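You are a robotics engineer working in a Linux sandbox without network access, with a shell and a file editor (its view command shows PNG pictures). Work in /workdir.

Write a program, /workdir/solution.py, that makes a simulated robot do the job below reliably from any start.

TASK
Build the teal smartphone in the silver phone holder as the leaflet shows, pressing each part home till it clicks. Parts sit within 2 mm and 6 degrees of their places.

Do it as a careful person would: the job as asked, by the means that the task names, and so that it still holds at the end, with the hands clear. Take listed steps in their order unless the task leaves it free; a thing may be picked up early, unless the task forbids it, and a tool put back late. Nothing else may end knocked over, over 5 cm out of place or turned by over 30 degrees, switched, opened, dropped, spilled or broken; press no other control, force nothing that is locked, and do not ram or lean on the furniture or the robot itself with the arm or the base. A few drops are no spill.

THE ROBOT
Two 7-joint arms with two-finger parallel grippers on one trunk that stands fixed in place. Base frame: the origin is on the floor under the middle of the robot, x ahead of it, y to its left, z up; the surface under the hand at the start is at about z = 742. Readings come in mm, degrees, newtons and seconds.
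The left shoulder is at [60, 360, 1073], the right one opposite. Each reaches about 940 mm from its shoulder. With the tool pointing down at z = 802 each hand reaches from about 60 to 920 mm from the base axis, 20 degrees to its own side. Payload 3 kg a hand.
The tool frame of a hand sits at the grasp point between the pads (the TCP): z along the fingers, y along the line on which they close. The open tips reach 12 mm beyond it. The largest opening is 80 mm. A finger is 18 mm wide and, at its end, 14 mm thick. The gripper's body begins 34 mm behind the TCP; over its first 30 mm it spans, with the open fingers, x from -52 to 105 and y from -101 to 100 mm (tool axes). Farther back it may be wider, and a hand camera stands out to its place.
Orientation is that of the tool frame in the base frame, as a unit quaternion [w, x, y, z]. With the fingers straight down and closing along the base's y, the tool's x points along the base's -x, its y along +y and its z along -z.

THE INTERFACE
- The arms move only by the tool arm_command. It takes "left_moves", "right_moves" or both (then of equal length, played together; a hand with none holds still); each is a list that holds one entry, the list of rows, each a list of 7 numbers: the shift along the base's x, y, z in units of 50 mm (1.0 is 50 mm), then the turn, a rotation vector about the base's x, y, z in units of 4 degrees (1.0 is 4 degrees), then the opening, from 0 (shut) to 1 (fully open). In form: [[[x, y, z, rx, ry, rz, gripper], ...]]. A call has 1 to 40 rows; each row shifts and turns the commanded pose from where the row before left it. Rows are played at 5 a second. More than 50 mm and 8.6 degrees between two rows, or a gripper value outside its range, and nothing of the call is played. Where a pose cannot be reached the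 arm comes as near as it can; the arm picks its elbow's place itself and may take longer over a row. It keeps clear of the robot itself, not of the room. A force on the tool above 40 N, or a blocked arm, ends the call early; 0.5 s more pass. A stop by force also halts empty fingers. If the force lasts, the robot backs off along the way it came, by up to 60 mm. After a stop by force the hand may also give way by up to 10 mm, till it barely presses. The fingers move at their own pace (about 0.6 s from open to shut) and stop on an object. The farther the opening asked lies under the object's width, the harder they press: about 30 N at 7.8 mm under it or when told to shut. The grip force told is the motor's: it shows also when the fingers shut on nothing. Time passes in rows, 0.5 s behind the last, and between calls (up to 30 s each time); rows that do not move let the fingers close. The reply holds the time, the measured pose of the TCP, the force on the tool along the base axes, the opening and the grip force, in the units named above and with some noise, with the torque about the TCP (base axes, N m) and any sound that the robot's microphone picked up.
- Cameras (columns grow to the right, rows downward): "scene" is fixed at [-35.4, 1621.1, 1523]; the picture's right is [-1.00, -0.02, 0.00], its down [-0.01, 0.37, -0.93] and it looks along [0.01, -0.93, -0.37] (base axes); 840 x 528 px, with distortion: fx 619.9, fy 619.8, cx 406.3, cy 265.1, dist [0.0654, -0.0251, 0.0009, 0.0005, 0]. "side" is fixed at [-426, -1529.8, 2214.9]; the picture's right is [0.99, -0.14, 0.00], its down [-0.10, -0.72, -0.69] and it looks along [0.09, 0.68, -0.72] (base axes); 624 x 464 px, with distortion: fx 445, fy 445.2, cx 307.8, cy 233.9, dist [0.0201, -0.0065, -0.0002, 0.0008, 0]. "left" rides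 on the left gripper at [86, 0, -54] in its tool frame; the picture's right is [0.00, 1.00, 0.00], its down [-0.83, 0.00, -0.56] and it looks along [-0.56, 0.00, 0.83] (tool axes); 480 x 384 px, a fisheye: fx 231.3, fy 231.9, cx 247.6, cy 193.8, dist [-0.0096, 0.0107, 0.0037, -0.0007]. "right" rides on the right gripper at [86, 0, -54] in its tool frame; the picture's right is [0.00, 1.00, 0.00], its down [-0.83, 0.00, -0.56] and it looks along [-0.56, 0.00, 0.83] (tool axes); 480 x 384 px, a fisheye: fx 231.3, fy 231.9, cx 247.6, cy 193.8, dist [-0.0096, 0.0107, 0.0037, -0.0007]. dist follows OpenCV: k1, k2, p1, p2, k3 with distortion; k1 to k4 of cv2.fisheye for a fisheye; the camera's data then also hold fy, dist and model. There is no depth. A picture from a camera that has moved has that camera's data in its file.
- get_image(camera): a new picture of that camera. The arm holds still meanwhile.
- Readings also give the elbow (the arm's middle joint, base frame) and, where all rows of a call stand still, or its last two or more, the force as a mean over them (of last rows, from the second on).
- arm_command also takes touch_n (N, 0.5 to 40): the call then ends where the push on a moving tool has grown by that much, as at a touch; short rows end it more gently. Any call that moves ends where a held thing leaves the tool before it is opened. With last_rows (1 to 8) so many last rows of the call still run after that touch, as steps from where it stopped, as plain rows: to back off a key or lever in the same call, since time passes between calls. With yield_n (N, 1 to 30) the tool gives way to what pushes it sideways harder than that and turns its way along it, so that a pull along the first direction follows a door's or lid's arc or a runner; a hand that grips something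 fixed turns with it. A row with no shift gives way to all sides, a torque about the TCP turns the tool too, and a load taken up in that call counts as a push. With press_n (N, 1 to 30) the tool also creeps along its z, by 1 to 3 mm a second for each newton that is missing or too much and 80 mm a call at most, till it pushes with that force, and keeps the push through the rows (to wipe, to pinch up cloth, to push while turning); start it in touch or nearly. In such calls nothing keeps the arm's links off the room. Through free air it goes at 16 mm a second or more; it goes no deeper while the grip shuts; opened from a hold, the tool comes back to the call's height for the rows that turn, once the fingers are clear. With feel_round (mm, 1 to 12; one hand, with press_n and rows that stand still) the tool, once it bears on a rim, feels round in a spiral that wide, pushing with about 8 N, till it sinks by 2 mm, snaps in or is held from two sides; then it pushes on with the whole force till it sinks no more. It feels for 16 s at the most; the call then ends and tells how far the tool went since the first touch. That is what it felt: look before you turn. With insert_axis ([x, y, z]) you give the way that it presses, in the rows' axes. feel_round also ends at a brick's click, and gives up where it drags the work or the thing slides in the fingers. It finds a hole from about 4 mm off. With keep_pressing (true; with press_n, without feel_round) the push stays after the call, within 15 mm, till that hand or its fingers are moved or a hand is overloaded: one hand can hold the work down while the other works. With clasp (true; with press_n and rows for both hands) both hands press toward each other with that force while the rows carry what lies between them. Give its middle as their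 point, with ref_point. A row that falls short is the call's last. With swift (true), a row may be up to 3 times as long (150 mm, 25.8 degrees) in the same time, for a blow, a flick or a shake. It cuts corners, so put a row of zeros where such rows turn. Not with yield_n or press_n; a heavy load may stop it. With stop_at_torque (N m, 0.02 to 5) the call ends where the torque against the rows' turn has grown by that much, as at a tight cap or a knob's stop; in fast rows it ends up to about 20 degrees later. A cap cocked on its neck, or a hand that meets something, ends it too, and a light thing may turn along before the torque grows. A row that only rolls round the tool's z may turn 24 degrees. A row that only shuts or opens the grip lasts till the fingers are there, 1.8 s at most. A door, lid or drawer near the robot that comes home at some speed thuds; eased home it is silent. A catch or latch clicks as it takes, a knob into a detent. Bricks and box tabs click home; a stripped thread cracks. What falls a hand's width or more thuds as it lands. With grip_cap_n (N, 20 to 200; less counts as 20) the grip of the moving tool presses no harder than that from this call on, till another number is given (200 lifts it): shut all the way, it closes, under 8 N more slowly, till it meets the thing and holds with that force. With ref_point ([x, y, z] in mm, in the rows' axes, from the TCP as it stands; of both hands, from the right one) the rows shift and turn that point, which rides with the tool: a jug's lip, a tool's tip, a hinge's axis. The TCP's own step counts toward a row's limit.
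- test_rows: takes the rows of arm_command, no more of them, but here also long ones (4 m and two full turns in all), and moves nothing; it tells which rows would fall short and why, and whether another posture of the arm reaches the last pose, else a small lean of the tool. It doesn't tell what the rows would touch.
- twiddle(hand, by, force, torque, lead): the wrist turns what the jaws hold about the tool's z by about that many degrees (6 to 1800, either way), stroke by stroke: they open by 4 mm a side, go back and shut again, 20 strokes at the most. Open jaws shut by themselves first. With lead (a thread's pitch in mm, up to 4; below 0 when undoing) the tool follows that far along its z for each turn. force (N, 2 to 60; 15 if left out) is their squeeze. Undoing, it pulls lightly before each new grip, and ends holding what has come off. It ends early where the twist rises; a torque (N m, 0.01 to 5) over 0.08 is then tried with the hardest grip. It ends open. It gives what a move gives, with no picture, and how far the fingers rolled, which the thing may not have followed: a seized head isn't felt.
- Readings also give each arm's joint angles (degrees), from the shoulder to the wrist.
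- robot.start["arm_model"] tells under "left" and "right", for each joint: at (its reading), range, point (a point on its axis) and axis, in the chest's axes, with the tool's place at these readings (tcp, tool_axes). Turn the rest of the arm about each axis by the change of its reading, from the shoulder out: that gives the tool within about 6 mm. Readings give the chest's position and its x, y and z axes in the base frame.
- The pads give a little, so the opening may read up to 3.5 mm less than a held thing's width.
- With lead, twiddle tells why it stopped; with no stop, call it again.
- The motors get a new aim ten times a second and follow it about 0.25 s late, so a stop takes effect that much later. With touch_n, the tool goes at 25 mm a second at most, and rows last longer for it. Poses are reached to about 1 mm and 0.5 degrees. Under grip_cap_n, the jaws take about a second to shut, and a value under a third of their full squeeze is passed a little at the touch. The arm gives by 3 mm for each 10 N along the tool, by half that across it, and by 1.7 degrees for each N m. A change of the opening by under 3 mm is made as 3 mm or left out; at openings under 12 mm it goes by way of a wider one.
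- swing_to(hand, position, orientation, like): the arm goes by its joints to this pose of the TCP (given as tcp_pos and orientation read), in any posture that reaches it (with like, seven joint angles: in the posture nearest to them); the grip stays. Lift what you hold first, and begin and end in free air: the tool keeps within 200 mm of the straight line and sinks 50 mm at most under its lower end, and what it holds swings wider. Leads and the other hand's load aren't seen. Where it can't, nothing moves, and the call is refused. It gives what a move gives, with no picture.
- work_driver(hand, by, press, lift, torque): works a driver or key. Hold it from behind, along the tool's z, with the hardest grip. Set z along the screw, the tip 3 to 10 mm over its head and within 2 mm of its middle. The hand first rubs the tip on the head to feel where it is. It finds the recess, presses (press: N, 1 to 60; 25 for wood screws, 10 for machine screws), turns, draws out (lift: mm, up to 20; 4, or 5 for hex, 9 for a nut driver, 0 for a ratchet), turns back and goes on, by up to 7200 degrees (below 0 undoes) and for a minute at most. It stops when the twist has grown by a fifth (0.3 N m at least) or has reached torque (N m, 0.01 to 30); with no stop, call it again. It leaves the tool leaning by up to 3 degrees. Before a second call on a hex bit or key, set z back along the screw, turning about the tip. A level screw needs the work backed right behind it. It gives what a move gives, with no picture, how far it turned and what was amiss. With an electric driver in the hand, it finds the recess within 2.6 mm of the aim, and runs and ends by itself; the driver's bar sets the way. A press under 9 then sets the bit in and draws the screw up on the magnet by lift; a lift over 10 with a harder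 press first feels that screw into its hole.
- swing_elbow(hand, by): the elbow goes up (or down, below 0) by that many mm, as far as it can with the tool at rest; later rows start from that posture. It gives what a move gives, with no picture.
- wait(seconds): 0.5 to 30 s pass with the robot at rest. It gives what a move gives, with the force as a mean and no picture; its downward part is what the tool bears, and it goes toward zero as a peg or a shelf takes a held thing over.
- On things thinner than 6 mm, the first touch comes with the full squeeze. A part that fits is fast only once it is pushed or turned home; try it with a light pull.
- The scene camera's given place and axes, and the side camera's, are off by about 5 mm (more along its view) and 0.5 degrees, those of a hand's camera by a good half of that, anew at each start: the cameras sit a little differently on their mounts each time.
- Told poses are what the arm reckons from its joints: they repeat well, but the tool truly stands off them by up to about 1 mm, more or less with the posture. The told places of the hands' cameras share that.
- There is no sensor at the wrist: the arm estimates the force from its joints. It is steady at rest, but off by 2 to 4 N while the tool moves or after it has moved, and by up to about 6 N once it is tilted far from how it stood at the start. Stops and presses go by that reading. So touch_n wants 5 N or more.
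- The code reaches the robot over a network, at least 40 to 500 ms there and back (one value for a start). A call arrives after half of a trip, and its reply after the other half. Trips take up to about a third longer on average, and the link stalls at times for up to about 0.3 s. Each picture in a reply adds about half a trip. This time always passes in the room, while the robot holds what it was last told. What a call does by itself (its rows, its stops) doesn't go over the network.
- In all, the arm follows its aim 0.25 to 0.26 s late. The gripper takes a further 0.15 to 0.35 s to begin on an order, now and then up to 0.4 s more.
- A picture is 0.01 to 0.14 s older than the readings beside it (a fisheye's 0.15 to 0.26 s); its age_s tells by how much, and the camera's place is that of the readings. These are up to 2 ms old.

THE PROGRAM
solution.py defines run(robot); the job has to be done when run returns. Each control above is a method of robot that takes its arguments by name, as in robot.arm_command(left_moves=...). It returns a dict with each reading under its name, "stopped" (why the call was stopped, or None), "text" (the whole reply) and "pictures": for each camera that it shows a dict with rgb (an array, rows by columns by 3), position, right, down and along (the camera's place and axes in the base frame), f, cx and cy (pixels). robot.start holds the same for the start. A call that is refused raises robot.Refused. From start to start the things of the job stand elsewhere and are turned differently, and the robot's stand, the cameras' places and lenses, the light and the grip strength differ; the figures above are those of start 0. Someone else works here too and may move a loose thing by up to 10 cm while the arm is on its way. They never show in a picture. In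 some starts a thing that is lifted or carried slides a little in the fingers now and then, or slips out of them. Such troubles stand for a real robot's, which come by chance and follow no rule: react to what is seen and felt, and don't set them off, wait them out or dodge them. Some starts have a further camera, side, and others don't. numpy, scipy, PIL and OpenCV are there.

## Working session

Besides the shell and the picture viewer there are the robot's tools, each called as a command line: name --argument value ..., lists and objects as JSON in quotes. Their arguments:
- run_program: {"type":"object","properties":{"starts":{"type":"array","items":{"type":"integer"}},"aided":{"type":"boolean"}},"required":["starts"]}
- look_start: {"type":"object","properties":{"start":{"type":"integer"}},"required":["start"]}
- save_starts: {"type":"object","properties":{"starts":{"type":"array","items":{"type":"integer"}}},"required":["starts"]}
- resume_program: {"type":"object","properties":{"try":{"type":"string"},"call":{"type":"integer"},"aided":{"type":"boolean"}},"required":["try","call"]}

Start 0 reads:
clock: 0.0
left_tcp_pos: [643.9, 160.3, 1089.8]
left_orientation: [0.001, -0.001, 1.0, 0.0]
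left_force: [0.0, 0.0, 0.0]
left_torque: [0.0, 0.0, 0.0]
left_grip_width: 79.9
left_finger_force: 0.1
left_joint angles: [14.7, 11.3, 4.6, 101.1, -0.9, 67.5, 19.6]
left_elbow: [196.0, 318.0, 1367.0]
right_tcp_pos: [565.6, -301.6, 1033.5]
right_orientation: [0.0, 0.0, 1.0, 0.0]
right_force: [0.0, 0.0, 0.0]
right_torque: [0.0, 0.0, 0.0]
right_grip_width: 79.9
right_finger_force: 0.1
right_joint angles: [4.4, -4.2, 2.1, 129.4, 0.2, 54.8, 6.4]
right_elbow: [119.0, -352.0, 1393.9]
chest position: [-0.0, 0.2, 1073.2]
chest axes: [[1.0, 0.0004, 0.0], [-0.0004, 1.0, 0.0], [0.0, 0.0, 1.0]]
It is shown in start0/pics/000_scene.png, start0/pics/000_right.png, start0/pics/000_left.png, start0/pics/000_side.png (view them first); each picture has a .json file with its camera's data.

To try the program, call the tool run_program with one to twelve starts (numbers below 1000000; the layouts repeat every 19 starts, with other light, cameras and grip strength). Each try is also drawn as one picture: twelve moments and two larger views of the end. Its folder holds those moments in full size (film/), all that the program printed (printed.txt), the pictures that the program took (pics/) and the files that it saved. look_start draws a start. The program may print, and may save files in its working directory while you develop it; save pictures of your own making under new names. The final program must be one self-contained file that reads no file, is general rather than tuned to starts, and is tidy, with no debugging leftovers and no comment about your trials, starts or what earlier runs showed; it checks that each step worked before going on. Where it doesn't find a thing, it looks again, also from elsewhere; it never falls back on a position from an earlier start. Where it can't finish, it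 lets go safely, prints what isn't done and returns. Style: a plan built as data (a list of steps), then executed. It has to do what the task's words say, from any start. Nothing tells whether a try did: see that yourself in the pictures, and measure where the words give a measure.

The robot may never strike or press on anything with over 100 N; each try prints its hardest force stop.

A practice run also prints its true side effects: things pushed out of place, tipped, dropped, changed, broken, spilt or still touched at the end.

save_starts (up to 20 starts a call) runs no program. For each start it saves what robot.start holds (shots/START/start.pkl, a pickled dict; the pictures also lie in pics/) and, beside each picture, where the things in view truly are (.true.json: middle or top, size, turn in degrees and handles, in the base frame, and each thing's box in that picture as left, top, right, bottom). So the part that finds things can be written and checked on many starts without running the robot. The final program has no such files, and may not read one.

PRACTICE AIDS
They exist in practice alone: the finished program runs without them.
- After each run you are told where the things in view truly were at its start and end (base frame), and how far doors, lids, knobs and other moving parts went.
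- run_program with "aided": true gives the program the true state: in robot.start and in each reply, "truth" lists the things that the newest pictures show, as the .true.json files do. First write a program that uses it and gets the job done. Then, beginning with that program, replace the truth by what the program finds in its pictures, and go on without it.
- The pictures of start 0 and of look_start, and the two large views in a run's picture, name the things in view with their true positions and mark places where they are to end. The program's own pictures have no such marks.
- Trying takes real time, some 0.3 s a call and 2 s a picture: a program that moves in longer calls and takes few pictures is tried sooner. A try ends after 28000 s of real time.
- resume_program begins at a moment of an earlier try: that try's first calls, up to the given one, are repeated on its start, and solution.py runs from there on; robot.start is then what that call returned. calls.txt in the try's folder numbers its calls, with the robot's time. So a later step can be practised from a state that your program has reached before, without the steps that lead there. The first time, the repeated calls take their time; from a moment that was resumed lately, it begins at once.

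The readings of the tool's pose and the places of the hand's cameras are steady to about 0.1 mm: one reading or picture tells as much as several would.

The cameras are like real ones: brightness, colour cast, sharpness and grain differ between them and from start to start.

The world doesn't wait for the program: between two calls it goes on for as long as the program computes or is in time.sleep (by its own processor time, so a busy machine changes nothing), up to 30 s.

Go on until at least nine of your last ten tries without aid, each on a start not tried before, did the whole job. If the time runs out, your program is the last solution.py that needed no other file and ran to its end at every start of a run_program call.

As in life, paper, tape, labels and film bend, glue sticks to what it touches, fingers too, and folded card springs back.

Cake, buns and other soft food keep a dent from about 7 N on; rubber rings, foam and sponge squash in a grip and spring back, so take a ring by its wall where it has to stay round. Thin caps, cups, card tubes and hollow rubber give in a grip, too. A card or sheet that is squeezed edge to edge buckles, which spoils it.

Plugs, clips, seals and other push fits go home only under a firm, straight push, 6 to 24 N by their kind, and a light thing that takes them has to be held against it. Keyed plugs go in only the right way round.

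```bash
cd /workdir; ls -laR . | head -50; cat start0/pics/*.json; nproc; free -g; python3 -c "import cv2, scipy, numpy; print(cv2.__version__, scipy.__version__, numpy.__version__)"
```

```text
.:
total 16
drwxr-xr-x  4 agent agent 4096 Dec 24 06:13 .
drwxr-xr-x 22 root  root  4096 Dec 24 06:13 ..
drwxr-xr-x  2 agent agent 4096 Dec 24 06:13 pics
drwxr-xr-x  3 agent agent 4096 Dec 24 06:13 start0

./pics:
total 8
drwxr-xr-x 2 agent agent 4096 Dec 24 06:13 .
drwxr-xr-x 4 agent agent 4096 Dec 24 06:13 ..

./start0:
total 12
drwxr-xr-x 3 agent agent 4096 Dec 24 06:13 .
drwxr-xr-x 4 agent agent 4096 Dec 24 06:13 ..
drwxr-xr-x 2 agent agent 4096 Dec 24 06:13 pics

./start0/pics:
total 1440
drwxr-xr-x 2 agent agent   4096 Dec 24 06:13 .
drwxr-xr-x 3 agent agent   4096 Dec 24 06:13 ..
-rw-r--r-- 1 agent agent    271 Jan  1  1970 000_left.json
-rw-r--r-- 1 agent agent 261340 Jan  1  1970 000_left.png
-rw-r--r-- 1 agent agent    269 Jan  1  1970 000_right.json
-rw-r--r-- 1 agent agent 282049 Jan  1  1970 000_right.png
-rw-r--r-- 1 agent agent    275 Jan  1  1970 000_scene.json
-rw-r--r-- 1 agent agent 526940 Jan  1  1970 000_scene.png
-rw-r--r-- 1 agent agent    276 Jan  1  1970 000_side.json
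-rw-r--r-- 1 agent agent 374386 Jan  1  1970 000_side.png
{"position": [558.1, 161.0, 1143.6], "right": [-0.0015, 1.0, -0.0005], "down": [0.8258, 0.0016, 0.5641], "along": [0.5641, 0.0004, -0.8258], "f": 231.3, "cx": 247.6, "cy": 193.8, "fy": 231.9, "dist": [-0.0096, 0.0107, 0.0037, -0.0007], "model": "fisheye", "age_s": 0.177}{"position": [479.3, -300.7, 1086.8], "right": [-0.0004, 1.0, 0.0001], "down": [0.826, 0.0003, 0.5636], "along": [0.5636, 0.0003, -0.826], "f": 231.3, "cx": 247.6, "cy": 193.8, "fy": 231.9, "dist": [-0.0096, 0.0107, 0.0037, -0.0007], "model": "fisheye", "age_s": 0.238}{"position": [-35.4, 1621.1, 1523.0], "right": [-0.9999, -0.0159, 0.0], "down": [-0.0059, 0.3693, -0.9293], "along": [0.0148, -0.9292, -0.3694], "f": 619.9, "cx": 406.3, "cy": 265.1, "fy": 619.8, "dist": [0.0654, -0.0251, 0.0009, 0.0005, 0], "model": "radial", "age_s": 0.06}{"position": [-426.0, -1529.8, 2214.9], "right": [0.9908, -0.1352, 0.0], "down": [-0.098, -0.7181, -0.689], "along": [0.0932, 0.6826, -0.7248], "f": 445.0, "cx": 307.8, "cy": 233.9, "fy": 445.2, "dist": [0.0201, -0.0065, -0.0002, 0.0008, 0], "model": "radial", "age_s": 0.101}2
               total        used        free      shared  buff/cache   available
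Mem:               3           0           3           0           0           3
Swap:              0           0           0
4.12.0 1.16.1 2.3.5
```

View /workdir/start0/pics/000_scene.png

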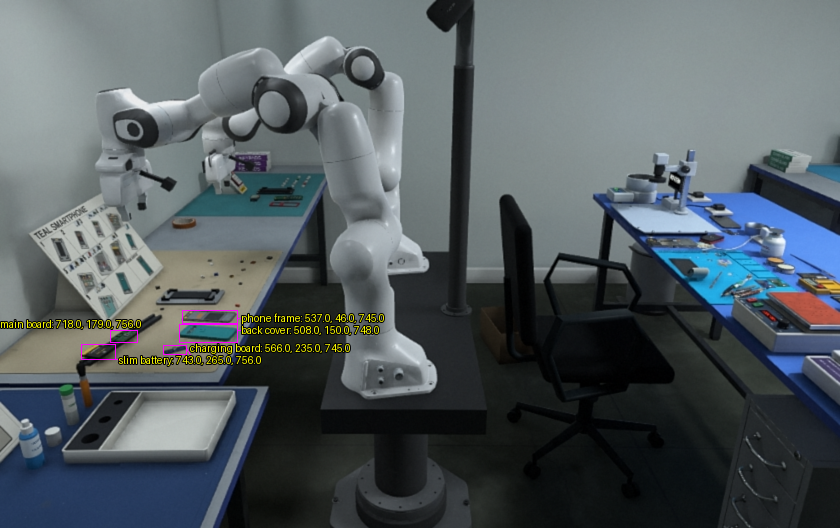

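View /workdir/start0/pics/000_right.png

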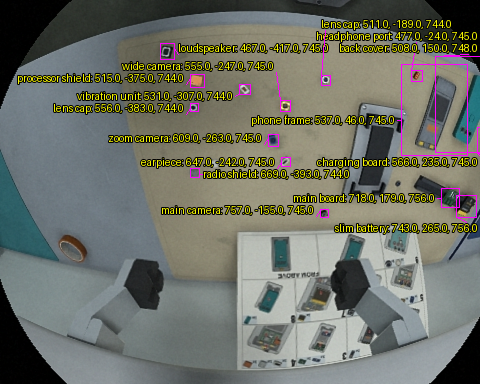

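View /workdir/start0/pics/000_left.png

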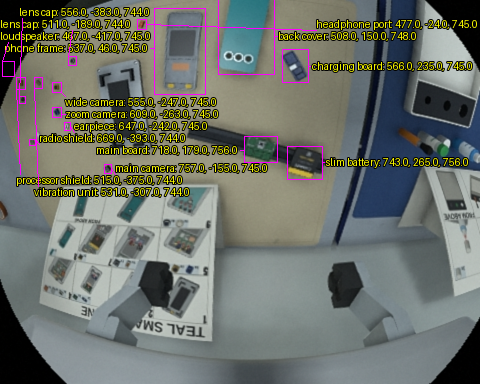

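View /workdir/start0/pics/000_side.png

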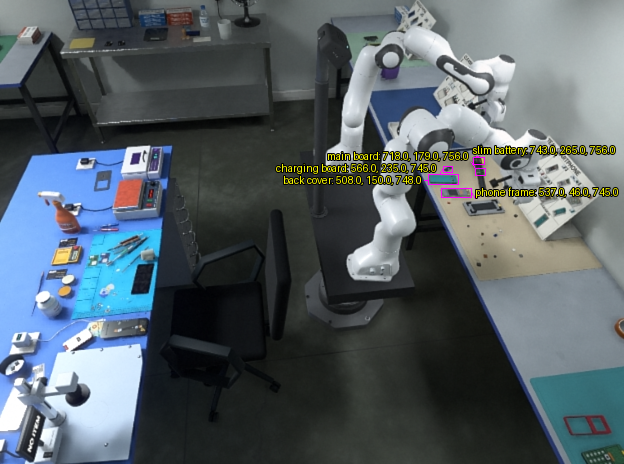

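save_starts --starts '[0,1,2,3,4,5,6,7,8,9,10,11,12,13,14,15,16,17,18]'

```text
shots/0: start.pkl, pics/000_scene.true.json, pics/000_right.true.json, pics/000_left.true.json, pics/000_side.true.json
shots/1: start.pkl, pics/000_scene.true.json, pics/000_right.true.json, pics/000_left.true.json, pics/000_side.true.json
shots/2: start.pkl, pics/000_scene.true.json, pics/000_right.true.json, pics/000_left.true.json, pics/000_side.true.json
shots/3: start.pkl, pics/000_scene.true.json, pics/000_right.true.json, pics/000_left.true.json, pics/000_side.true.json
shots/4: start.pkl, pics/000_scene.true.json, pics/000_right.true.json, pics/000_left.true.json, pics/000_side.true.json
shots/5: start.pkl, pics/000_scene.true.json, pics/000_right.true.json, pics/000_left.true.json, pics/000_side.true.json
shots/6: start.pkl, pics/000_scene.true.json, pics/000_right.true.json, pics/000_left.true.json, pics/000_side.true.json
shots/7: start.pkl, pics/000_scene.true.json, pics/000_right.true.json, pics/000_left.true.json, pics/000_side.true.json
shots/8: start.pkl, pics/000_scene.true.json, pics/000_right.true.json, pics/000_left.true.json, pics/000_side.true.json
shots/9: start.pkl, pics/000_scene.true.json, pics/000_right.true.json, pics/000_left.true.json, pics/000_side.true.json
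shots/10: start.pkl, pics/000_scene.true.json, pics/000_right.true.json, pics/000_left.true.json, pics/000_side.true.json
shots/11: start.pkl, pics/000_scene.true.json, pics/000_right.true.json, pics/000_left.true.json, pics/000_side.true.json
shots/12: start.pkl, pics/000_scene.true.json, pics/000_right.true.json, pics/000_left.true.json, pics/000_side.true.json
shots/13: start.pkl, pics/000_scene.true.json, pics/000_right.true.json, pics/000_left.true.json, pics/000_side.true.json
shots/14: start.pkl, pics/000_scene.true.json, pics/000_right.true.json, pics/000_left.true.json, pics/000_side.true.json
shots/15: start.pkl, pics/000_scene.true.json, pics/000_right.true.json, pics/000_left.true.json, pics/000_side.true.json
shots/16: start.pkl, pics/000_scene.true.json, pics/000_right.true.json, pics/000_left.true.json, pics/000_side.true.json
shots/17: start.pkl, pics/000_scene.true.json, pics/000_right.true.json, pics/000_left.true.json, pics/000_side.true.json
shots/18: start.pkl, pics/000_scene.true.json, pics/000_right.true.json, pics/000_left.true.json, pics/000_side.true.json
```

```bash
cd /workdir; ls -R shots/0; cat shots/0/pics/000_right.true.json; echo; cat shots/0/pics/000_left.true.json; python3 -c "
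import pickle
d=pickle.load(open('shots/0/start.pkl','rb'))
for k,v in d.items():
    if k=='pictures':
        for c,p in v.items(): print(c,{a:(b.shape if hasattr(b,'shape') and b.ndim>1 else b) for a,b in p.items()})
    else: print(k,v)
"
```

```text
shots/0:
pics
start.pkl

shots/0/pics:
000_left.json
000_left.png
000_left.true.json
000_right.json
000_right.png
000_right.true.json
000_scene.json
000_scene.png
000_scene.true.json
000_side.json
000_side.png
000_side.true.json
{"time_s": 0.0, "things": [{"name": "phone frame", "centre": [537.0, 46.0, 745.0], "size": [60.0, 140.0, 6.0], "yaw": -97.0, "tilt": 0, "foot_top_z": [742.0, 748.0], "box": [401, 64, 467, 155]}, {"name": "main board", "centre": [718.0, 179.0, 756.0], "size": [53.0, 41.0, 6.0], "yaw": -106.0, "tilt": 0, "foot_top_z": [753.0, 759.0], "box": [441, 188, 459, 207]}, {"name": "charging board", "centre": [566.0, 235.0, 745.0], "size": [53.0, 23.0, 6.0], "yaw": 33.0, "tilt": 0, "foot_top_z": [742.0, 748.0], "box": [477, 127, 489, 153]}, {"name": "processor shield", "centre": [515.0, -375.0, 744.0], "size": [16.0, 14.0, 4.0], "yaw": -106.0, "tilt": 0, "foot_top_z": [742.0, 746.0], "box": [190, 74, 204, 87]}, {"name": "radio shield", "centre": [669.0, -393.0, 744.0], "size": [13.0, 14.0, 4.0], "yaw": -179.0, "tilt": 0, "foot_top_z": [742.0, 746.0], "box": [190, 168, 199, 177]}, {"name": "earpiece", "centre": [647.0, -242.0, 745.0], "size": [15.0, 7.0, 6.0], "yaw": 136.0, "tilt": 0, "foot_top_z": [742.0, 748.0], "box": [281, 157, 290, 166]}, {"name": "main camera", "centre": [757.0, -155.0, 745.0], "size": [13.0, 13.0, 7.0], "yaw": 26.0, "tilt": 0, "foot_top_z": [742.0, 749.0], "box": [320, 209, 328, 217]}, {"name": "wide camera", "centre": [555.0, -247.0, 745.0], "size": [11.0, 11.0, 6.0], "yaw": -16.0, "tilt":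 0, "foot_top_z": [742.0, 748.0], "box": [280, 100, 290, 111]}, {"name": "zoom camera", "centre": [609.0, -263.0, 745.0], "size": [11.0, 14.0, 7.0], "yaw": -68.0, "tilt": 0, "foot_top_z": [742.0, 749.0], "box": [268, 134, 278, 146]}, {"name": "loudspeaker", "centre": [467.0, -417.0, 745.0], "size": [17.0, 15.0, 6.0], "yaw": -18.0, "tilt": 0, "foot_top_z": [742.0, 748.0], "box": [160, 43, 174, 59]}, {"name": "vibration unit", "centre": [531.0, -307.0, 744.0], "size": [8.0, 14.0, 5.0], "yaw": -51.0, "tilt": 0, "foot_top_z": [742.0, 747.0], "box": [239, 84, 250, 94]}, {"name": "headphone port", "centre": [477.0, -24.0, 745.0], "size": [7.0, 13.0, 6.0], "yaw": 63.0, "tilt": 0, "foot_top_z": [742.0, 748.0], "box": [411, 70, 422, 81]}, {"name": "slim battery", "centre": [743.0, 265.0, 756.0], "size": [52.0, 54.0, 6.0], "yaw": -106.0, "tilt": 0, "foot_top_z": [753.0, 759.0], "box": [456, 195, 476, 217]}, {"name": "back cover", "centre": [508.0, 150.0, 748.0], "size": [60.0, 140.0, 12.0], "yaw": -100.0, "tilt": 0, "foot_top_z": [742.0, 754.0], "box": [435, 56, 502, 152]}, {"name": "lens cap", "centre": [511.0, -189.0, 744.0], "size": [12.0, 12.0, 4.0], "yaw": -142.0, "tilt": 0, "foot_top_z": [742.0, 746.0], "box": [321, 75, 330, 85]}, {"name": "lens cap", "centre": [556.0, -383.0, 744.0], "size": [12.0, 12.0, 4.0], "yaw": 98.0, "tilt": 0, "foot_top_z": [742.0, 746.0], "box": [190, 103, 198, 111]}]}
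{"time_s": 0.0, "things": [{"name": "phone frame", "centre": [537.0, 46.0, 745.0], "size": [60.0, 140.0, 6.0], "yaw": -97.0, "tilt": 0, "foot_top_z": [742.0, 748.0], "box": [154, 8, 205, 94]}, {"name": "main board", "centre": [718.0, 179.0, 756.0], "size": [53.0, 41.0, 6.0], "yaw": -106.0, "tilt": 0, "foot_top_z": [753.0, 759.0], "box": [244, 136, 277, 162]}, {"name": "charging board", "centre": [566.0, 235.0, 745.0], "size": [53.0, 23.0, 6.0], "yaw": 33.0, "tilt": 0, "foot_top_z": [742.0, 748.0], "box": [282, 49, 308, 82]}, {"name": "processor shield", "centre": [515.0, -375.0, 744.0], "size": [16.0, 14.0, 4.0], "yaw": -106.0, "tilt": 0, "foot_top_z": [742.0, 746.0], "box": [16, 77, 25, 89]}, {"name": "radio shield", "centre": [669.0, -393.0, 744.0], "size": [13.0, 14.0, 4.0], "yaw": -179.0, "tilt": 0, "foot_top_z": [742.0, 746.0], "box": [29, 139, 35, 145]}, {"name": "earpiece", "centre": [647.0, -242.0, 745.0], "size": [15.0, 7.0, 6.0], "yaw": 136.0, "tilt": 0, "foot_top_z": [742.0, 748.0], "box": [64, 122, 70, 130]}, {"name": "main camera", "centre": [757.0, -155.0, 745.0], "size": [13.0, 13.0, 7.0], "yaw": 26.0, "tilt": 0, "foot_top_z": [742.0, 749.0], "box": [104, 164, 111, 173]}, {"name": "wide camera", "centre": [555.0, -247.0, 745.0], "size": [11.0, 11.0, 6.0], "yaw": -16.0, "tilt": 0, "foot_top_z": [742.0, 748.0], "box": [52, 82, 61, 92]}, {"name": "zoom camera", "centre": [609.0, -263.0, 745.0], "size": [11.0, 14.0, 7.0], "yaw": -68.0, "tilt": 0, "foot_top_z": [742.0, 749.0], "box": [52, 107, 61, 117]}, {"name": "loudspeaker", "centre": [467.0, -417.0, 745.0], "size": [17.0, 15.0, 6.0], "yaw": -18.0, "tilt": 0, "foot_top_z": [742.0, 748.0], "box": [2, 61, 14, 76]}, {"name": "vibration unit", "centre": [531.0, -307.0, 744.0], "size": [8.0, 14.0, 5.0], "yaw": -51.0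, "tilt": 0, "foot_top_z": [742.0, 747.0], "box": [34, 77, 42, 88]}, {"name": "headphone port", "centre": [477.0, -24.0, 745.0], "size": [7.0, 13.0, 6.0], "yaw": 63.0, "tilt": 0, "foot_top_z": [742.0, 748.0], "box": [137, 19, 146, 29]}, {"name": "slim battery", "centre": [743.0, 265.0, 756.0], "size": [52.0, 54.0, 6.0], "yaw": -106.0, "tilt": 0, "foot_top_z": [753.0, 759.0], "box": [287, 146, 322, 179]}, {"name": "back cover", "centre": [508.0, 150.0, 748.0], "size": [60.0, 140.0, 12.0], "yaw": -100.0, "tilt": 0, "foot_top_z": [742.0, 754.0], "box": [218, -11, 274, 74]}, {"name": "lens cap", "centre": [511.0, -189.0, 744.0], "size": [12.0, 12.0, 4.0], "yaw": -142.0, "tilt": 0, "foot_top_z": [742.0, 746.0], "box": [68, 56, 76, 65]}, {"name": "lens cap", "centre": [556.0, -383.0, 744.0], "size": [12.0, 12.0, 4.0], "yaw": 98.0, "tilt": 0, "foot_top_z": [742.0, 746.0], "box": [19, 96, 25, 103]}]}stopped None
text clock: 0.0
left_tcp_pos: [643.9, 160.3, 1089.8]
left_orientation: [0.001, -0.001, 1.0, 0.0]
left_force: [0.0, 0.0, 0.0]
left_torque: [0.0, 0.0, 0.0]
left_grip_width: 79.9
left_finger_force: 0.1
left_joint angles: [14.7, 11.3, 4.6, 101.1, -0.9, 67.5, 19.6]
left_elbow: [196.0, 318.0, 1367.0]
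right_tcp_pos: [565.6, -301.6, 1033.5]
right_orientation: [0.0, 0.0, 1.0, 0.0]
right_force: [0.0, 0.0, 0.0]
right_torque: [0.0, 0.0, 0.0]
right_grip_width: 79.9
right_finger_force: 0.1
right_joint angles: [4.4, -4.2, 2.1, 129.4, 0.2, 54.8, 6.4]
right_elbow: [119.0, -352.0, 1393.9]
chest position: [-0.0, 0.2, 1073.2]
chest axes: [[1.0, 0.0004, 0.0], [-0.0004, 1.0, 0.0], [0.0, 0.0, 1.0]]
clock 0.0
left_tcp_pos [643.9, 160.3, 1089.8]
left_orientation [0.001, -0.001, 1.0, 0.0]
left_force [0.0, 0.0, 0.0]
left_torque [0.0, 0.0, 0.0]
left_grip_width 79.9
left_finger_force 0.1
left_joint angles [14.7, 11.3, 4.6, 101.1, -0.9, 67.5, 19.6]
left_elbow [196.0, 318.0, 1367.0]
right_tcp_pos [565.6, -301.6, 1033.5]
right_orientation [0.0, 0.0, 1.0, 0.0]
right_force [0.0, 0.0, 0.0]
right_torque [0.0, 0.0, 0.0]
right_grip_width 79.9
right_finger_force 0.1
right_joint angles [4.4, -4.2, 2.1, 129.4, 0.2, 54.8, 6.4]
right_elbow [119.0, -352.0, 1393.9]
chest position [-0.0, 0.2, 1073.2]
chest axes [[1.0, 0.0004, 0.0], [-0.0004, 1.0, 0.0], [0.0, 0.0, 1.0]]
scene {'position': array([ -35.4, 1621.1, 1523. ]), 'right': array([-0.9999, -0.0159,  0.    ]), 'down': array([-0.0059,  0.3693, -0.9293]), 'along': array([ 0.0148, -0.9292, -0.3694]), 'f': 619.9, 'cx': 406.3, 'cy': 265.1, 'fy': 619.8, 'dist': array([ 0.0654, -0.0251,  0.0009,  0.0005,  0.    ]), 'model': 'radial', 'age_s': 0.06, 'rgb': (528, 840, 3)}
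right {'position': array([ 479.3, -300.7, 1086.8]), 'right': array([-4.e-04,  1.e+00,  1.e-04]), 'down': array([8.260e-01, 3.000e-04, 5.636e-01]), 'along': array([ 5.636e-01,  3.000e-04, -8.260e-01]), 'f': 231.3, 'cx': 247.6, 'cy': 193.8, 'fy': 231.9, 'dist': array([-0.0096,  0.0107,  0.0037, -0.0007]), 'model': 'fisheye', 'age_s': 0.238, 'rgb': (384, 480, 3)}
left {'position': array([ 558.1,  161. , 1143.6]), 'right': array([-1.5e-03,  1.0e+00, -5.0e-04]), 'down': array([0.8258, 0.0016, 0.5641]), 'along': array([ 5.641e-01,  4.000e-04, -8.258e-01]), 'f': 231.3, 'cx': 247.6, 'cy': 193.8, 'fy': 231.9, 'dist': array([-0.0096,  0.0107,  0.0037, -0.0007]), 'model': 'fisheye', 'age_s': 0.177, 'rgb': (384, 480, 3)}
side {'position': array([ -426. , -1529.8,  2214.9]), 'right': array([ 0.9908, -0.1352,  0.    ]), 'down': array([-0.098 , -0.7181, -0.689 ]), 'along': array([ 0.0932,  0.6826, -0.7248]), 'f': 445.0, 'cx': 307.8, 'cy': 233.9, 'fy': 445.2, 'dist': array([ 0.0201, -0.0065, -0.0002,  0.0008,  0.    ]), 'model': 'radial', 'age_s': 0.101, 'rgb': (464, 624, 3)}
arm_model {'left': {'at': [14.71, 11.3, 4.56, 101.14, -0.95, 67.52, 19.61], 'range': [[-164.0, 164.0], [-99.0, 99.0], [-164.0, 164.0], [6.0, 174.0], [-164.0, 164.0], [-33.0, 179.0], [-209.0, 119.0]], 'point': [[60.0, 360.0, 0.0], [60.0, 360.0, 0.0], [119.9, 344.3, 309.9], [196.2, 317.5, 293.8], [560.9, 189.5, 223.7], [560.9, 189.5, 223.7], [643.9, 160.0, 116.8]], 'axis': [[0.0, 0.0, -1.0], [0.2539, 0.9672, 0.0], [-0.1895, 0.0497, -0.9806], [0.3285, 0.9444, -0.0156], [-0.8713, 0.3093, 0.3811], [0.3345, 0.9424, -0.0003], [-0.0012, 0.0007, 1.0]], 'slides': [False, False, False, False, False, False, False], 'tcp': [644.0, 159.9, 16.8], 'tool_axes': [[-1.0, -0.0013, -0.0012], [-0.0012, 1.0, -0.0007], [0.0012, -0.0007, -1.0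]]}, 'right': {'at': [4.44, -4.2, 2.12, 129.37, 0.18, 54.79, 6.44], 'range': [[-164.0, 164.0], [-99.0, 99.0], [-164.0, 164.0], [6.0, 174.0], [-164.0, 164.0], [-33.0, 179.0], [-209.0, 119.0]], 'point': [[60.0, -360.0, 0.0], [60.0, -360.0, 0.0], [36.9, -361.8, 315.2], [118.7, -352.4, 321.2], [477.8, -311.6, 167.4], [477.8, -311.6, 167.4], [565.3, -301.7, 60.5]], 'axis': [[0.0, 0.0, 1.0], [-0.0773, 0.997, 0.0], [-0.073, -0.0057, 0.9973], [-0.1141, 0.9935, -0.0027], [0.8123, 0.0917, -0.576], [-0.1123, 0.9937, -0.0002], [0.0007, -0.0001, -1.0]], 'slides': [False, False, False, False, False, False, False], 'tcp': [565.4, -301.7, -39.5], 'tool_axes': [[-1.0, -0.0001, -0.0007], [-0.0001, 1.0, -0.0001], [0.0007, -0.0001, -1.0]]}}
```

```bash
cd /workdir; mkdir -p dev v; cat > dev/mont.py <<'E'
import sys,cv2,numpy as np
def mont(files,out,cols=3,scale=1.0):
    ims=[cv2.imread(f) if isinstance(f,str) else f for f in files]
    ims=[cv2.resize(i,None,fx=scale,fy=scale,interpolation=cv2.INTER_CUBIC if scale>1 else cv2.INTER_AREA) for i in ims]
    h=max(i.shape[0] for i in ims);w=max(i.shape[1] for i in ims)
    rows=(len(ims)+cols-1)//cols
    M=np.zeros((rows*h,cols*w,3),np.uint8)
    for k,i in enumerate(ims):
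        M[k//cols*h:k//cols*h+i.shape[0],k%cols*w:k%cols*w+i.shape[1]]=i
    cv2.imwrite(out,M)
if __name__=='__main__':
    mont(sys.argv[4:],sys.argv[1],int(sys.argv[2]),float(sys.argv[3]))
E
python3 dev/mont.py v/a.png 4 1 $(for s in 0 1 2 3 4 5; do echo shots/$s/pics/000_right.png shots/$s/pics/000_left.png; done)
python3 - <<'E'
import json,glob,pickle
for s in range(19):
    T={}
    for f in glob.glob(f'shots/{s}/pics/*.true.json'):
        for t in json.load(open(f))['things']:
            T[(t['name'],tuple(t['centre']))]=t
    d=pickle.load(open(f'shots/{s}/start.pkl','rb'))
    print(s,len(T),d['left_tcp_pos'],d['right_tcp_pos'],d['chest position'],list(d['pictures']))
    print('   ','; '.join(f"{k[0]} {[int(x) for x in k[1]]} {int(t['yaw'])}" for k,t in sorted(T.items())))
E
```

```text
0 16 [643.9, 160.3, 1089.8] [565.6, -301.6, 1033.5] [-0.0, 0.2, 1073.2] ['scene', 'right', 'left', 'side']
    back cover [508, 150, 748] -100; charging board [566, 235, 745] 33; earpiece [647, -242, 745] 136; headphone port [477, -24, 745] 63; lens cap [511, -189, 744] -142; lens cap [556, -383, 744] 98; loudspeaker [467, -417, 745] -18; main board [718, 179, 756] -106; main camera [757, -155, 745] 26; phone frame [537, 46, 745] -97; processor shield [515, -375, 744] -106; radio shield [669, -393, 744] -179; slim battery [743, 265, 756] -106; vibration unit [531, -307, 744] -51; wide camera [555, -247, 745] -16; zoom camera [609, -263, 745] -68
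1 16 [662.1, 140.8, 994.5] [495.3, -342.9, 1018.1] [-0.0, -0.2, 1072.9] ['scene', 'right', 'left', 'side']
    back cover [756, 180, 748] 20; charging board [431, -217, 745] 0; earpiece [519, -387, 745] -147; headphone port [627, -248, 745] 112; lens cap [486, -231, 744] 99; lens cap [556, -322, 744] -101; loudspeaker [505, -58, 745] 66; main board [581, 125, 756] -90; main camera [348, -167, 745] 132; phone frame [404, 34, 745] -8; processor shield [654, -124, 744] 102; radio shield [584, -205, 744] 66; slim battery [582, 215, 756] -90; vibration unit [521, -334, 744] 144; wide camera [435, -289, 745] 69; zoom camera [462, -328, 745] -179
2 16 [478.9, 79.4, 1029.0] [507.1, -356.4, 1026.3] [-0.0, 0.0, 1073.0] ['scene', 'right', 'left', 'side']
    back cover [618, 33, 748] 82; charging board [511, -103, 745] 4; earpiece [493, 2, 745] -83; fingerprint reader [587, -357, 744] -129; headphone port [604, -598, 745] -41; lens cap [481, -423, 743] 23; lens cap [561, -530, 744] 84; loudspeaker [536, -353, 745] -179; main board [737, 28, 756] -87; main camera [522, -171, 745] 63; phone frame [580, 172, 745] 120; processor shield [540, -463, 744] 56; slim battery [733, 118, 756] -87; vibration unit [589, -60, 744] -1; wide camera [588, -471, 745] 24; zoom camera [708, -314, 745] 48
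3 16 [522.5, 135.4, 986.6] [508.2, -325.9, 985.5] [-0.0, 0.0, 1073.0] ['scene', 'right', 'left', 'side']
    back cover [455, 206, 748] -15; charging board [436, -254, 745] -91; earpiece [400, -118, 745] -2; headphone port [397, -183, 745] 138; lens cap [394, -423, 744] 142; lens cap [428, -171, 744] 71; loudspeaker [684, -199, 745] 179; main board [593, 174, 756] -90; main camera [599, -425, 745] 94; phone frame [403, 4, 745] -2; processor shield [614, -15, 744] -99; radio shield [535, -344, 744] -131; slim battery [594, 264, 756] -90; vibration unit [452, -394, 744] 149; wide camera [416, -355, 745] -4; zoom camera [520, -174, 745] -158
4 16 [670.9, 110.1, 1090.1] [539.2, -349.7, 1028.1] [-0.2, -0.1, 1072.9] ['scene', 'right', 'left', 'side']
    back cover [500, 157, 748] 2; charging board [515, 16, 745] -177; earpiece [467, 27, 745] -111; headphone port [449, -337, 745] -52; lens cap [356, -289, 744] 6; lens cap [572, -163, 744] 45; loudspeaker [379, -149, 745] 87; main board [620, 120, 756] -94; main camera [461, -378, 745] 83; phone frame [369, 19, 745] -165; processor shield [434, -253, 744] 177; radio shield [551, -390, 744] 108; slim battery [626, 210, 756] -94; vibration unit [656, -110, 744] 54; wide camera [485, -214, 745] 137; zoom camera [656, -74, 745] 7
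5 16 [479.4, 74.1, 1016.1] [432.4, -415.9, 1000.9] [0.0, 0.1, 1073.0] ['scene', 'right', 'left', 'side']
    back cover [425, 151, 748] -66; charging board [392, -51, 749] -32; earpiece [362, -449, 745] 33; headphone port [402, -350, 745] 14; lens cap [347, -185, 744] -77; lens cap [655, -473, 744] 149; loudspeaker [517, -326, 745] 80; main board [571, 32, 756] -76; main camera [436, -365, 745] 22; phone frame [415, -47, 745] -88; processor shield [325, -223, 742] -98; radio shield [359, -305, 744] 86; slim battery [550, 120, 756] -76; vibration unit [405, -130, 744] -125; wide camera [406, -467, 745] 12; zoom camera [422, -304, 745] -50
6 16 [601.1, 6.4, 1056.0] [392.8, -338.4, 994.2] [-0.1, -0.0, 1073.0] ['scene', 'right', 'left', 'side']
    back cover [473, 129, 748] 37; charging board [544, -136, 753] -27; earpiece [578, -357, 745] 20; headphone port [444, -196, 745] 141; lens cap [442, -486, 744] -3; lens cap [520, -343, 744] -23; loudspeaker [488, -517, 745] 22; main board [647, 80, 756] -82; main camera [492, -271, 745] 160; phone frame [495, -61, 745] 84; processor shield [640, -348, 744] 176; radio shield [683, -348, 744] -112; slim battery [635, 169, 756] -82; vibration unit [528, -302, 744] -75; wide camera [412, -129, 745] -149; zoom camera [492, -391, 745] 57
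7 16 [574.4, 297.9, 1064.0] [587.7, -247.7, 1040.1] [-0.0, -0.1, 1073.0] ['scene', 'right', 'left', 'side']
    back cover [461, 321, 748] -160; charging board [452, 198, 745] -92; earpiece [557, -155, 745] -178; headphone port [524, -134, 745] -178; lens cap [343, -134, 744] -101; lens cap [582, -196, 744] -35; loudspeaker [530, -243, 745] 153; main board [557, 242, 756] -90; main camera [450, -332, 745] -115; phone frame [426, 109, 745] -80; processor shield [449, -107, 744] -120; radio shield [436, -198, 744] 102; slim battery [557, 332, 756] -90; vibration unit [415, -377, 744] 129; wide camera [395, -192, 745] 0; zoom camera [407, -79, 745] -149
8 16 [551.2, 301.4, 1025.7] [606.7, -261.7, 993.3] [-0.2, -0.0, 1073.0] ['scene', 'right', 'left', 'side']
    back cover [474, 282, 748] 47; charging board [510, -169, 745] -101; earpiece [450, -335, 745] 102; headphone port [652, -212, 745] 57; lens cap [593, -348, 744] -127; lens cap [636, -154, 744] 24; loudspeaker [590, -182, 745] 159; main board [622, 194, 756] -96; main camera [651, -297, 745] 81; phone frame [443, 70, 745] 151; processor shield [421, -130, 744] -32; radio shield [529, -86, 744] 32; slim battery [632, 283, 756] -96; vibration unit [587, 31, 744] 59; wide camera [656, -369, 745] 18; zoom camera [714, -173, 745] 42
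9 14 [481.3, 293.1, 1073.9] [512.2, -127.2, 1048.1] [-0.1, -0.2, 1073.1] ['scene', 'right', 'left', 'side']
    back cover [585, 268, 748] -115; board rest [763, 223, 747] -104; charging board [576, 298, 755] -63; earpiece [552, -77, 745] -44; fingerprint reader [632, -178, 744] 0; lens cap [536, 28, 744] -7; lens cap [575, 186, 744] -172; loudspeaker [541, -213, 745] 163; main board [763, 223, 756] -104; main camera [561, -17, 745] 14; phone frame [617, 386, 745] -81; radio shield [656, -110, 744] 144; slim battery [784, 310, 756] -104; zoom camera [509, -290, 745] 164
10 16 [577.9, 189.6, 1075.3] [469.2, -255.0, 995.0] [-0.1, 0.1, 1073.0] ['scene', 'right', 'left', 'side']
    back cover [493, 302, 748] -3; charging board [413, -117, 745] -63; earpiece [518, 51, 745] 30; headphone port [330, -300, 744] 115; lens cap [357, -126, 744] -171; lens cap [370, -35, 744] 160; loudspeaker [532, -316, 745] -59; main board [592, 194, 756] -87; main camera [566, -181, 745] -102; phone frame [450, 143, 745] -95; processor shield [376, -267, 744] -3; radio shield [437, -243, 744] 42; slim battery [587, 284, 756] -87; vibration unit [591, -148, 744] -151; wide camera [514, -120, 745] 69; zoom camera [559, -149, 745] -79
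11 16 [578.3, 280.1, 1035.7] [612.2, -282.2, 1044.5] [-0.1, 0.0, 1073.1] ['scene', 'right', 'left', 'side']
    back cover [579, 303, 748] -135; charging board [666, 58, 745] 143; earpiece [572, 34, 745] -74; fingerprint reader [719, -129, 744] -116; headphone port [676, -149, 745] -19; lens cap [516, -210, 744] 143; loudspeaker [554, -240, 745] 160; main board [756, 208, 756] -100; main camera [787, -278, 745] 157; phone frame [611, 132, 745] -12; processor shield [591, -179, 744] -45; radio shield [754, -107, 744] 158; slim battery [772, 297, 756] -100; vibration unit [623, -278, 744] 102; wide camera [788, -183, 745] 38; zoom camera [531, 16, 745] 163
12 16 [620.1, 172.3, 1026.3] [491.0, -286.3, 1027.0] [-0.1, -0.1, 1073.0] ['scene', 'right', 'left', 'side']
    back cover [491, 175, 748] 125; charging board [428, 39, 748] -112; earpiece [715, -212, 745] 80; headphone port [569, -166, 745] 3; lens cap [571, -276, 744] 50; lens cap [632, -165, 744] 22; loudspeaker [591, -222, 745] -164; main board [643, 171, 756] -95; main camera [640, -223, 745] 79; phone frame [508, 35, 745] -94; processor shield [640, -20, 744] 34; radio shield [630, -310, 744] -12; slim battery [651, 261, 756] -95; vibration unit [398, -148, 744] -84; wide camera [596, -154, 745] -128; zoom camera [404, -423, 745] -36
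13 16 [466.6, 229.8, 1081.2] [644.6, -132.2, 992.5] [-0.2, 0.0, 1073.0] ['scene', 'right', 'left', 'side']
    back cover [404, 326, 748] 154; charging board [606, 98, 745] -152; earpiece [492, -241, 745] 50; headphone port [515, 145, 745] -169; lens cap [548, -319, 744] -49; lens cap [625, -202, 744] -158; loudspeaker [379, 6, 745] 133; main board [627, 279, 756] -95; main camera [538, -143, 745] 129; phone frame [399, 156, 745] -159; processor shield [565, -62, 744] 165; radio shield [365, -31, 744] 109; slim battery [634, 368, 756] -95; vibration unit [579, -235, 744] 127; wide camera [381, -337, 745] -176; zoom camera [486, 108, 745] -96
14 16 [428.8, 303.3, 1036.5] [576.0, -184.7, 1056.2] [-0.0, -0.2, 1072.9] ['scene', 'right', 'left', 'side']
    back cover [423, 70, 748] 119; charging board [431, -76, 750] -29; earpiece [546, -159, 745] -157; headphone port [606, -247, 745] -55; lens cap [413, -169, 744] 106; lens cap [504, -143, 744] 34; loudspeaker [613, -133, 745] 47; main board [604, 230, 756] -105; main camera [571, -121, 745] -31; phone frame [443, 339, 745] -92; processor shield [581, -301, 744] 39; radio shield [381, -121, 744] 69; slim battery [627, 317, 756] -105; vibration unit [347, -363, 744] 63; wide camera [482, -274, 745] -49; zoom camera [649, 53, 745] -22
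15 16 [667.1, 207.7, 1077.2] [475.1, -223.7, 999.6] [0.0, -0.1, 1073.1] ['scene', 'right', 'left', 'side']
    back cover [617, 233, 748] -1; charging board [608, -147, 745] 156; earpiece [510, -338, 745] 157; headphone port [497, -261, 745] 24; lens cap [546, -247, 744] 163; lens cap [663, -398, 744] -5; loudspeaker [740, -194, 745] -171; main board [749, 181, 756] -84; main camera [635, -306, 745] 166; phone frame [602, 28, 745] 121; processor shield [621, -269, 744] 18; radio shield [802, -270, 744] 63; slim battery [740, 270, 756] -84; vibration unit [692, -224, 744] 2; wide camera [595, -330, 745] -66; zoom camera [502, -96, 745] 102
16 16 [482.6, 45.2, 984.1] [484.3, -454.6, 1033.6] [-0.1, 0.1, 1073.0] ['scene', 'right', 'left', 'side']
    back cover [472, 159, 748] 18; charging board [654, -252, 745] -169; earpiece [673, -397, 745] -145; headphone port [563, -111, 745] 114; lens cap [535, -390, 744] -149; lens cap [593, -298, 744] -138; loudspeaker [489, -349, 745] 110; main board [638, -32, 756] -80; main camera [669, -505, 745] 7; phone frame [487, -38, 745] 72; processor shield [411, -208, 744] -140; radio shield [441, -497, 744] -1; slim battery [623, 57, 756] -80; vibration unit [569, -257, 744] 96; wide camera [532, -483, 745] -75; zoom camera [637, -366, 745] -129
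17 16 [491.6, 152.2, 1012.0] [462.4, -267.9, 1065.0] [-0.1, -0.0, 1073.0] ['scene', 'right', 'left', 'side']
    back cover [520, 149, 748] -80; board rest [688, 171, 747] -88; charging board [510, 141, 756] 60; earpiece [458, -123, 745] 175; fingerprint reader [508, -337, 744] -64; lens cap [431, -285, 743] -134; lens cap [576, -252, 744] 13; loudspeaker [662, -190, 745] 165; main board [688, 171, 756] -88; main camera [501, -35, 745] -2; phone frame [568, 283, 745] 145; processor shield [471, -221, 744] -24; radio shield [533, -194, 744] 41; slim battery [685, 261, 756] -88; wide camera [536, -388, 745] 66; zoom camera [673, -386, 745] 78
18 16 [501.7, 149.3, 1033.8] [554.5, -291.0, 1027.5] [0.1, 0.0, 1073.1] ['scene', 'right', 'left', 'side']
    back cover [429, 186, 748] -68; charging board [484, 206, 756] 51; earpiece [529, -317, 745] -45; headphone port [346, -158, 745] 63; lens cap [400, -124, 744] 75; lens cap [401, -184, 744] -94; loudspeaker [542, -464, 745] -8; main board [588, 120, 756] -93; main camera [509, -193, 745] 20; phone frame [474, 35, 745] 97; processor shield [656, -102, 744] 109; radio shield [643, -137, 744] 82; slim battery [593, 209, 756] -93; vibration unit [555, -364, 744] -158; wide camera [450, -197, 745] -150; zoom camera [370, 94, 745] 137
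```

View /workdir/v/a.png

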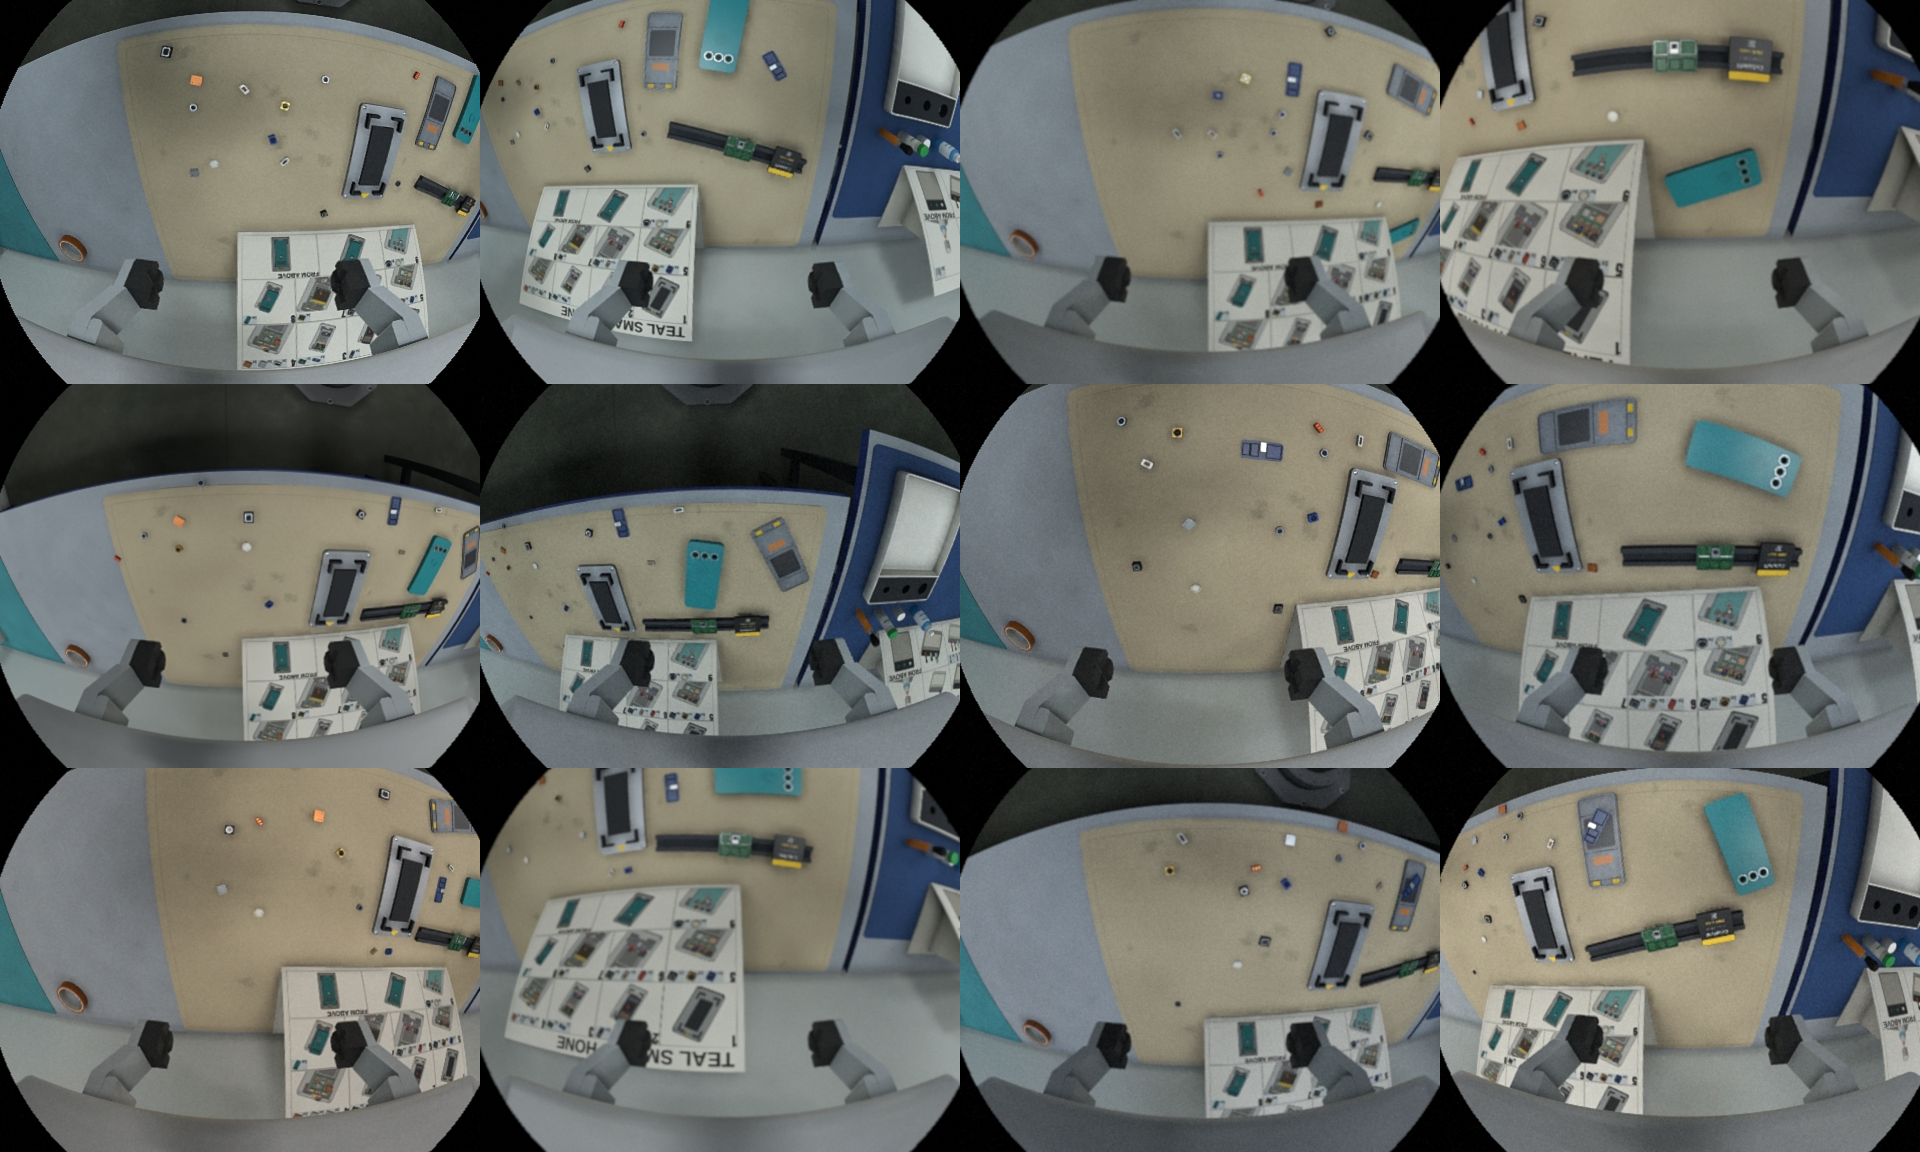

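```bash
cd /workdir; cat > dev/geo.py <<'E'
import numpy as np, cv2, json, pickle
def load(png):
    c=json.load(open(png[:-4]+'.json'))
    c={k:(np.array(v,float) if isinstance(v,list) else v) for k,v in c.items()}
    c['rgb']=cv2.imread(png)[:,:,::-1].copy()
    return c
def Rcam(c): return np.array([c['right'],c['down'],c['along']],float)
def project(c,P):
    P=np.asarray(P,float); q=(P-c['position'])@Rcam(c).T
    k=c['dist']
    if c['model']=='fisheye':
        r=np.hypot(q[...,0],q[...,1]); th=np.arctan2(r,q[...,2]); t2=th*th
        s=th*(1+t2*(k[0]+t2*(k[1]+t2*(k[2]+t2*k[3]))))/np.maximum(r,1e-9)
        x,y=q[...,0]*s,q[...,1]*s
    else:
        a,b=q[...,0]/q[...,2],q[...,1]/q[...,2]; r2=a*a+b*b
        g=1+r2*(k[0]+r2*(k[1]+r2*k[4]))
        x=a*g+2*k[2]*a*b+k[3]*(r2+2*a*a); y=b*g+k[2]*(r2+2*b*b)+2*k[3]*a*b
    return np.stack([c['f']*x+c['cx'],c['fy']*y+c['cy']],-1)
def ray(c,uv):
    uv=np.asarray(uv,float); x=(uv[...,0]-c['cx'])/c['f']; y=(uv[...,1]-c['cy'])/c['fy']; k=c['dist']
    if c['model']=='fisheye':
        rd=np.hypot(x,y); th=rd.copy()
        for _ in range(10):
            t2=th*th; th=rd/(1+t2*(k[0]+t2*(k[1]+t2*(k[2]+t2*k[3]))))
        s=np.sin(th)/np.maximum(rd,1e-9); d=np.stack([x*s,y*s,np.cos(th)],-1)
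    else:
        a,b=x.copy(),y.copy()
        for _ in range(10):
            r2=a*a+b*b; g=1+r2*(k[0]+r2*(k[1]+r2*k[4]))
            a=(x-2*k[2]*a*b-k[3]*(r2+2*a*a))/g; b=(y-k[2]*(r2+2*b*b)-2*k[3]*a*b)/g
        d=np.stack([a,b,np.ones_like(a)],-1); d/=np.linalg.norm(d,axis=-1,keepdims=True)
    return d@Rcam(c)
def onz(c,uv,z):
    d=ray(c,uv); t=(z-c['position'][2])/d[...,2]
    return c['position']+d*t[...,None]
def tri(pairs):
    A=np.zeros((3,3));b=np.zeros(3)
    for c,uv in pairs:
        d=ray(c,np.array(uv,float)); M=np.eye(3)-np.outer(d,d); A+=M; b+=M@c['position']
    return np.linalg.solve(A,b)
def plane(c,o,ex,ey,w,h,res,interp=cv2.INTER_CUBIC):
    u,v=np.meshgrid((np.arange(int(w/res))+.5)*res-w/2,(np.arange(int(h/res))+.5)*res-h/2)
    P=np.asarray(o,float)+u[...,None]*np.asarray(ex,float)+v[...,None]*np.asarray(ey,float)
    m=project(c,P).astype(np.float32)
    return cv2.remap(c['rgb'],m[...,0],m[...,1],interp)
E
cd dev; python3 - <<'E'
from geo import *
L=load('../shots/0/pics/000_left.png');R=load('../shots/0/pics/000_right.png');S=load('../shots/0/pics/000_scene.png')
print(onz(L,[[63,186],[218,185]],742),onz(R,[[238,233],[414,226]],742))
print(tri([(L,(211,340)),(S,(29,235))]),tri([(L,(40,302)),(S,(103,194))]))
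E
```

```text
[[ 808.53163013 -324.59661604  742.        ]
 [ 810.62506019  100.12971863  742.        ]] [[ 812.2769095  -320.35116981  742.        ]
 [ 812.20324788  117.94333389  742.        ]]
[960.52005971  97.98442151 999.19202735] [ 987.41593157 -355.10127004  986.38601616]
```

```bash
cd /workdir; cat > dev/base.py <<'E'
import numpy as np, cv2, json, pickle, time
from scipy.spatial.transform import Rotation as Rot
DOWN=np.diag([-1.,1,-1])
def q2R(q): return Rot.from_quat([q[1],q[2],q[3],q[0]]).as_matrix()
def Rz(d): return Rot.from_euler('z',d,degrees=True).as_matrix()
def Ry(d): return Rot.from_euler('y',d,degrees=True).as_matrix()
def Rx(d): return Rot.from_euler('x',d,degrees=True).as_matrix()
CAM=np.array([86.,0,-54])
class B:
    def __init__(s,robot):
        s.r=robot; s.last=robot.start; s.g={'left':1.,'right':1.}; s.log=[]
    def pose(s,h): return np.array(s.last[h+'_tcp_pos'],float),q2R(s.last[h+'_orientation'])
    def go(s,h,p=None,R=None,g=None,step=45,hold=0,**kw):
        p0,R0=s.pose(h)
        p=p0 if p is None else np.array(p,float); R=R0 if R is None else R
        if g is not None: s.g[h]=g
        rv=np.degrees(Rot.from_matrix(R@R0.T).as_rotvec())
        n=max(1,int(np.ceil(np.linalg.norm(p-p0)/step)),int(np.ceil(np.linalg.norm(rv)/8)))
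        rows=[list((p-p0)/n/50)+list(rv/n/4)+[s.g[h]]]*n+[[0]*6+[s.g[h]]]*hold
        s.last=s.r.arm_command(**{h+'_moves':[[[float(x) for x in r] for r in rows]]},**kw)
        p1,R1=s.pose(h)
        print(h,'go',p.round(1),'err',(p1-p).round(2),np.degrees(Rot.from_matrix(R1@R.T).as_rotvec()).round(2),s.last['stopped'],list(s.last.get('pictures',{})),s.last['clock'],s.last[h+'_force'],s.last[h+'_grip_width'])
        return s.last
    def img(s,h):
        r=s.r.get_image(camera=h); return r
E
cat > dev/e1.py <<'E'
def run(robot):
    b=B(robot)
    up=np.array([.52,0,.854]); nrm=np.array([-.854,0,.52]); o=np.array([811,0,742.])
    R=Ry(-25)@DOWN
    b.go('left',[500,330,1090])
    print(b.last['text'])
    for y,vs in ((-260,(250,160,70)),(-160,(70,160,250)),(-60,(250,160,70)),(40,(70,160,250))):
        for v in vs:
            c=o+up*v+nrm*140+[0,y,0]
            b.go('right',c-R@CAM,R)
            t=time.time(); r=b.img('right'); print(list(r),time.time()-t)
    print(r['text'])
E
cat dev/base.py dev/e1.py > solution.py
```

```text
(no output)
```

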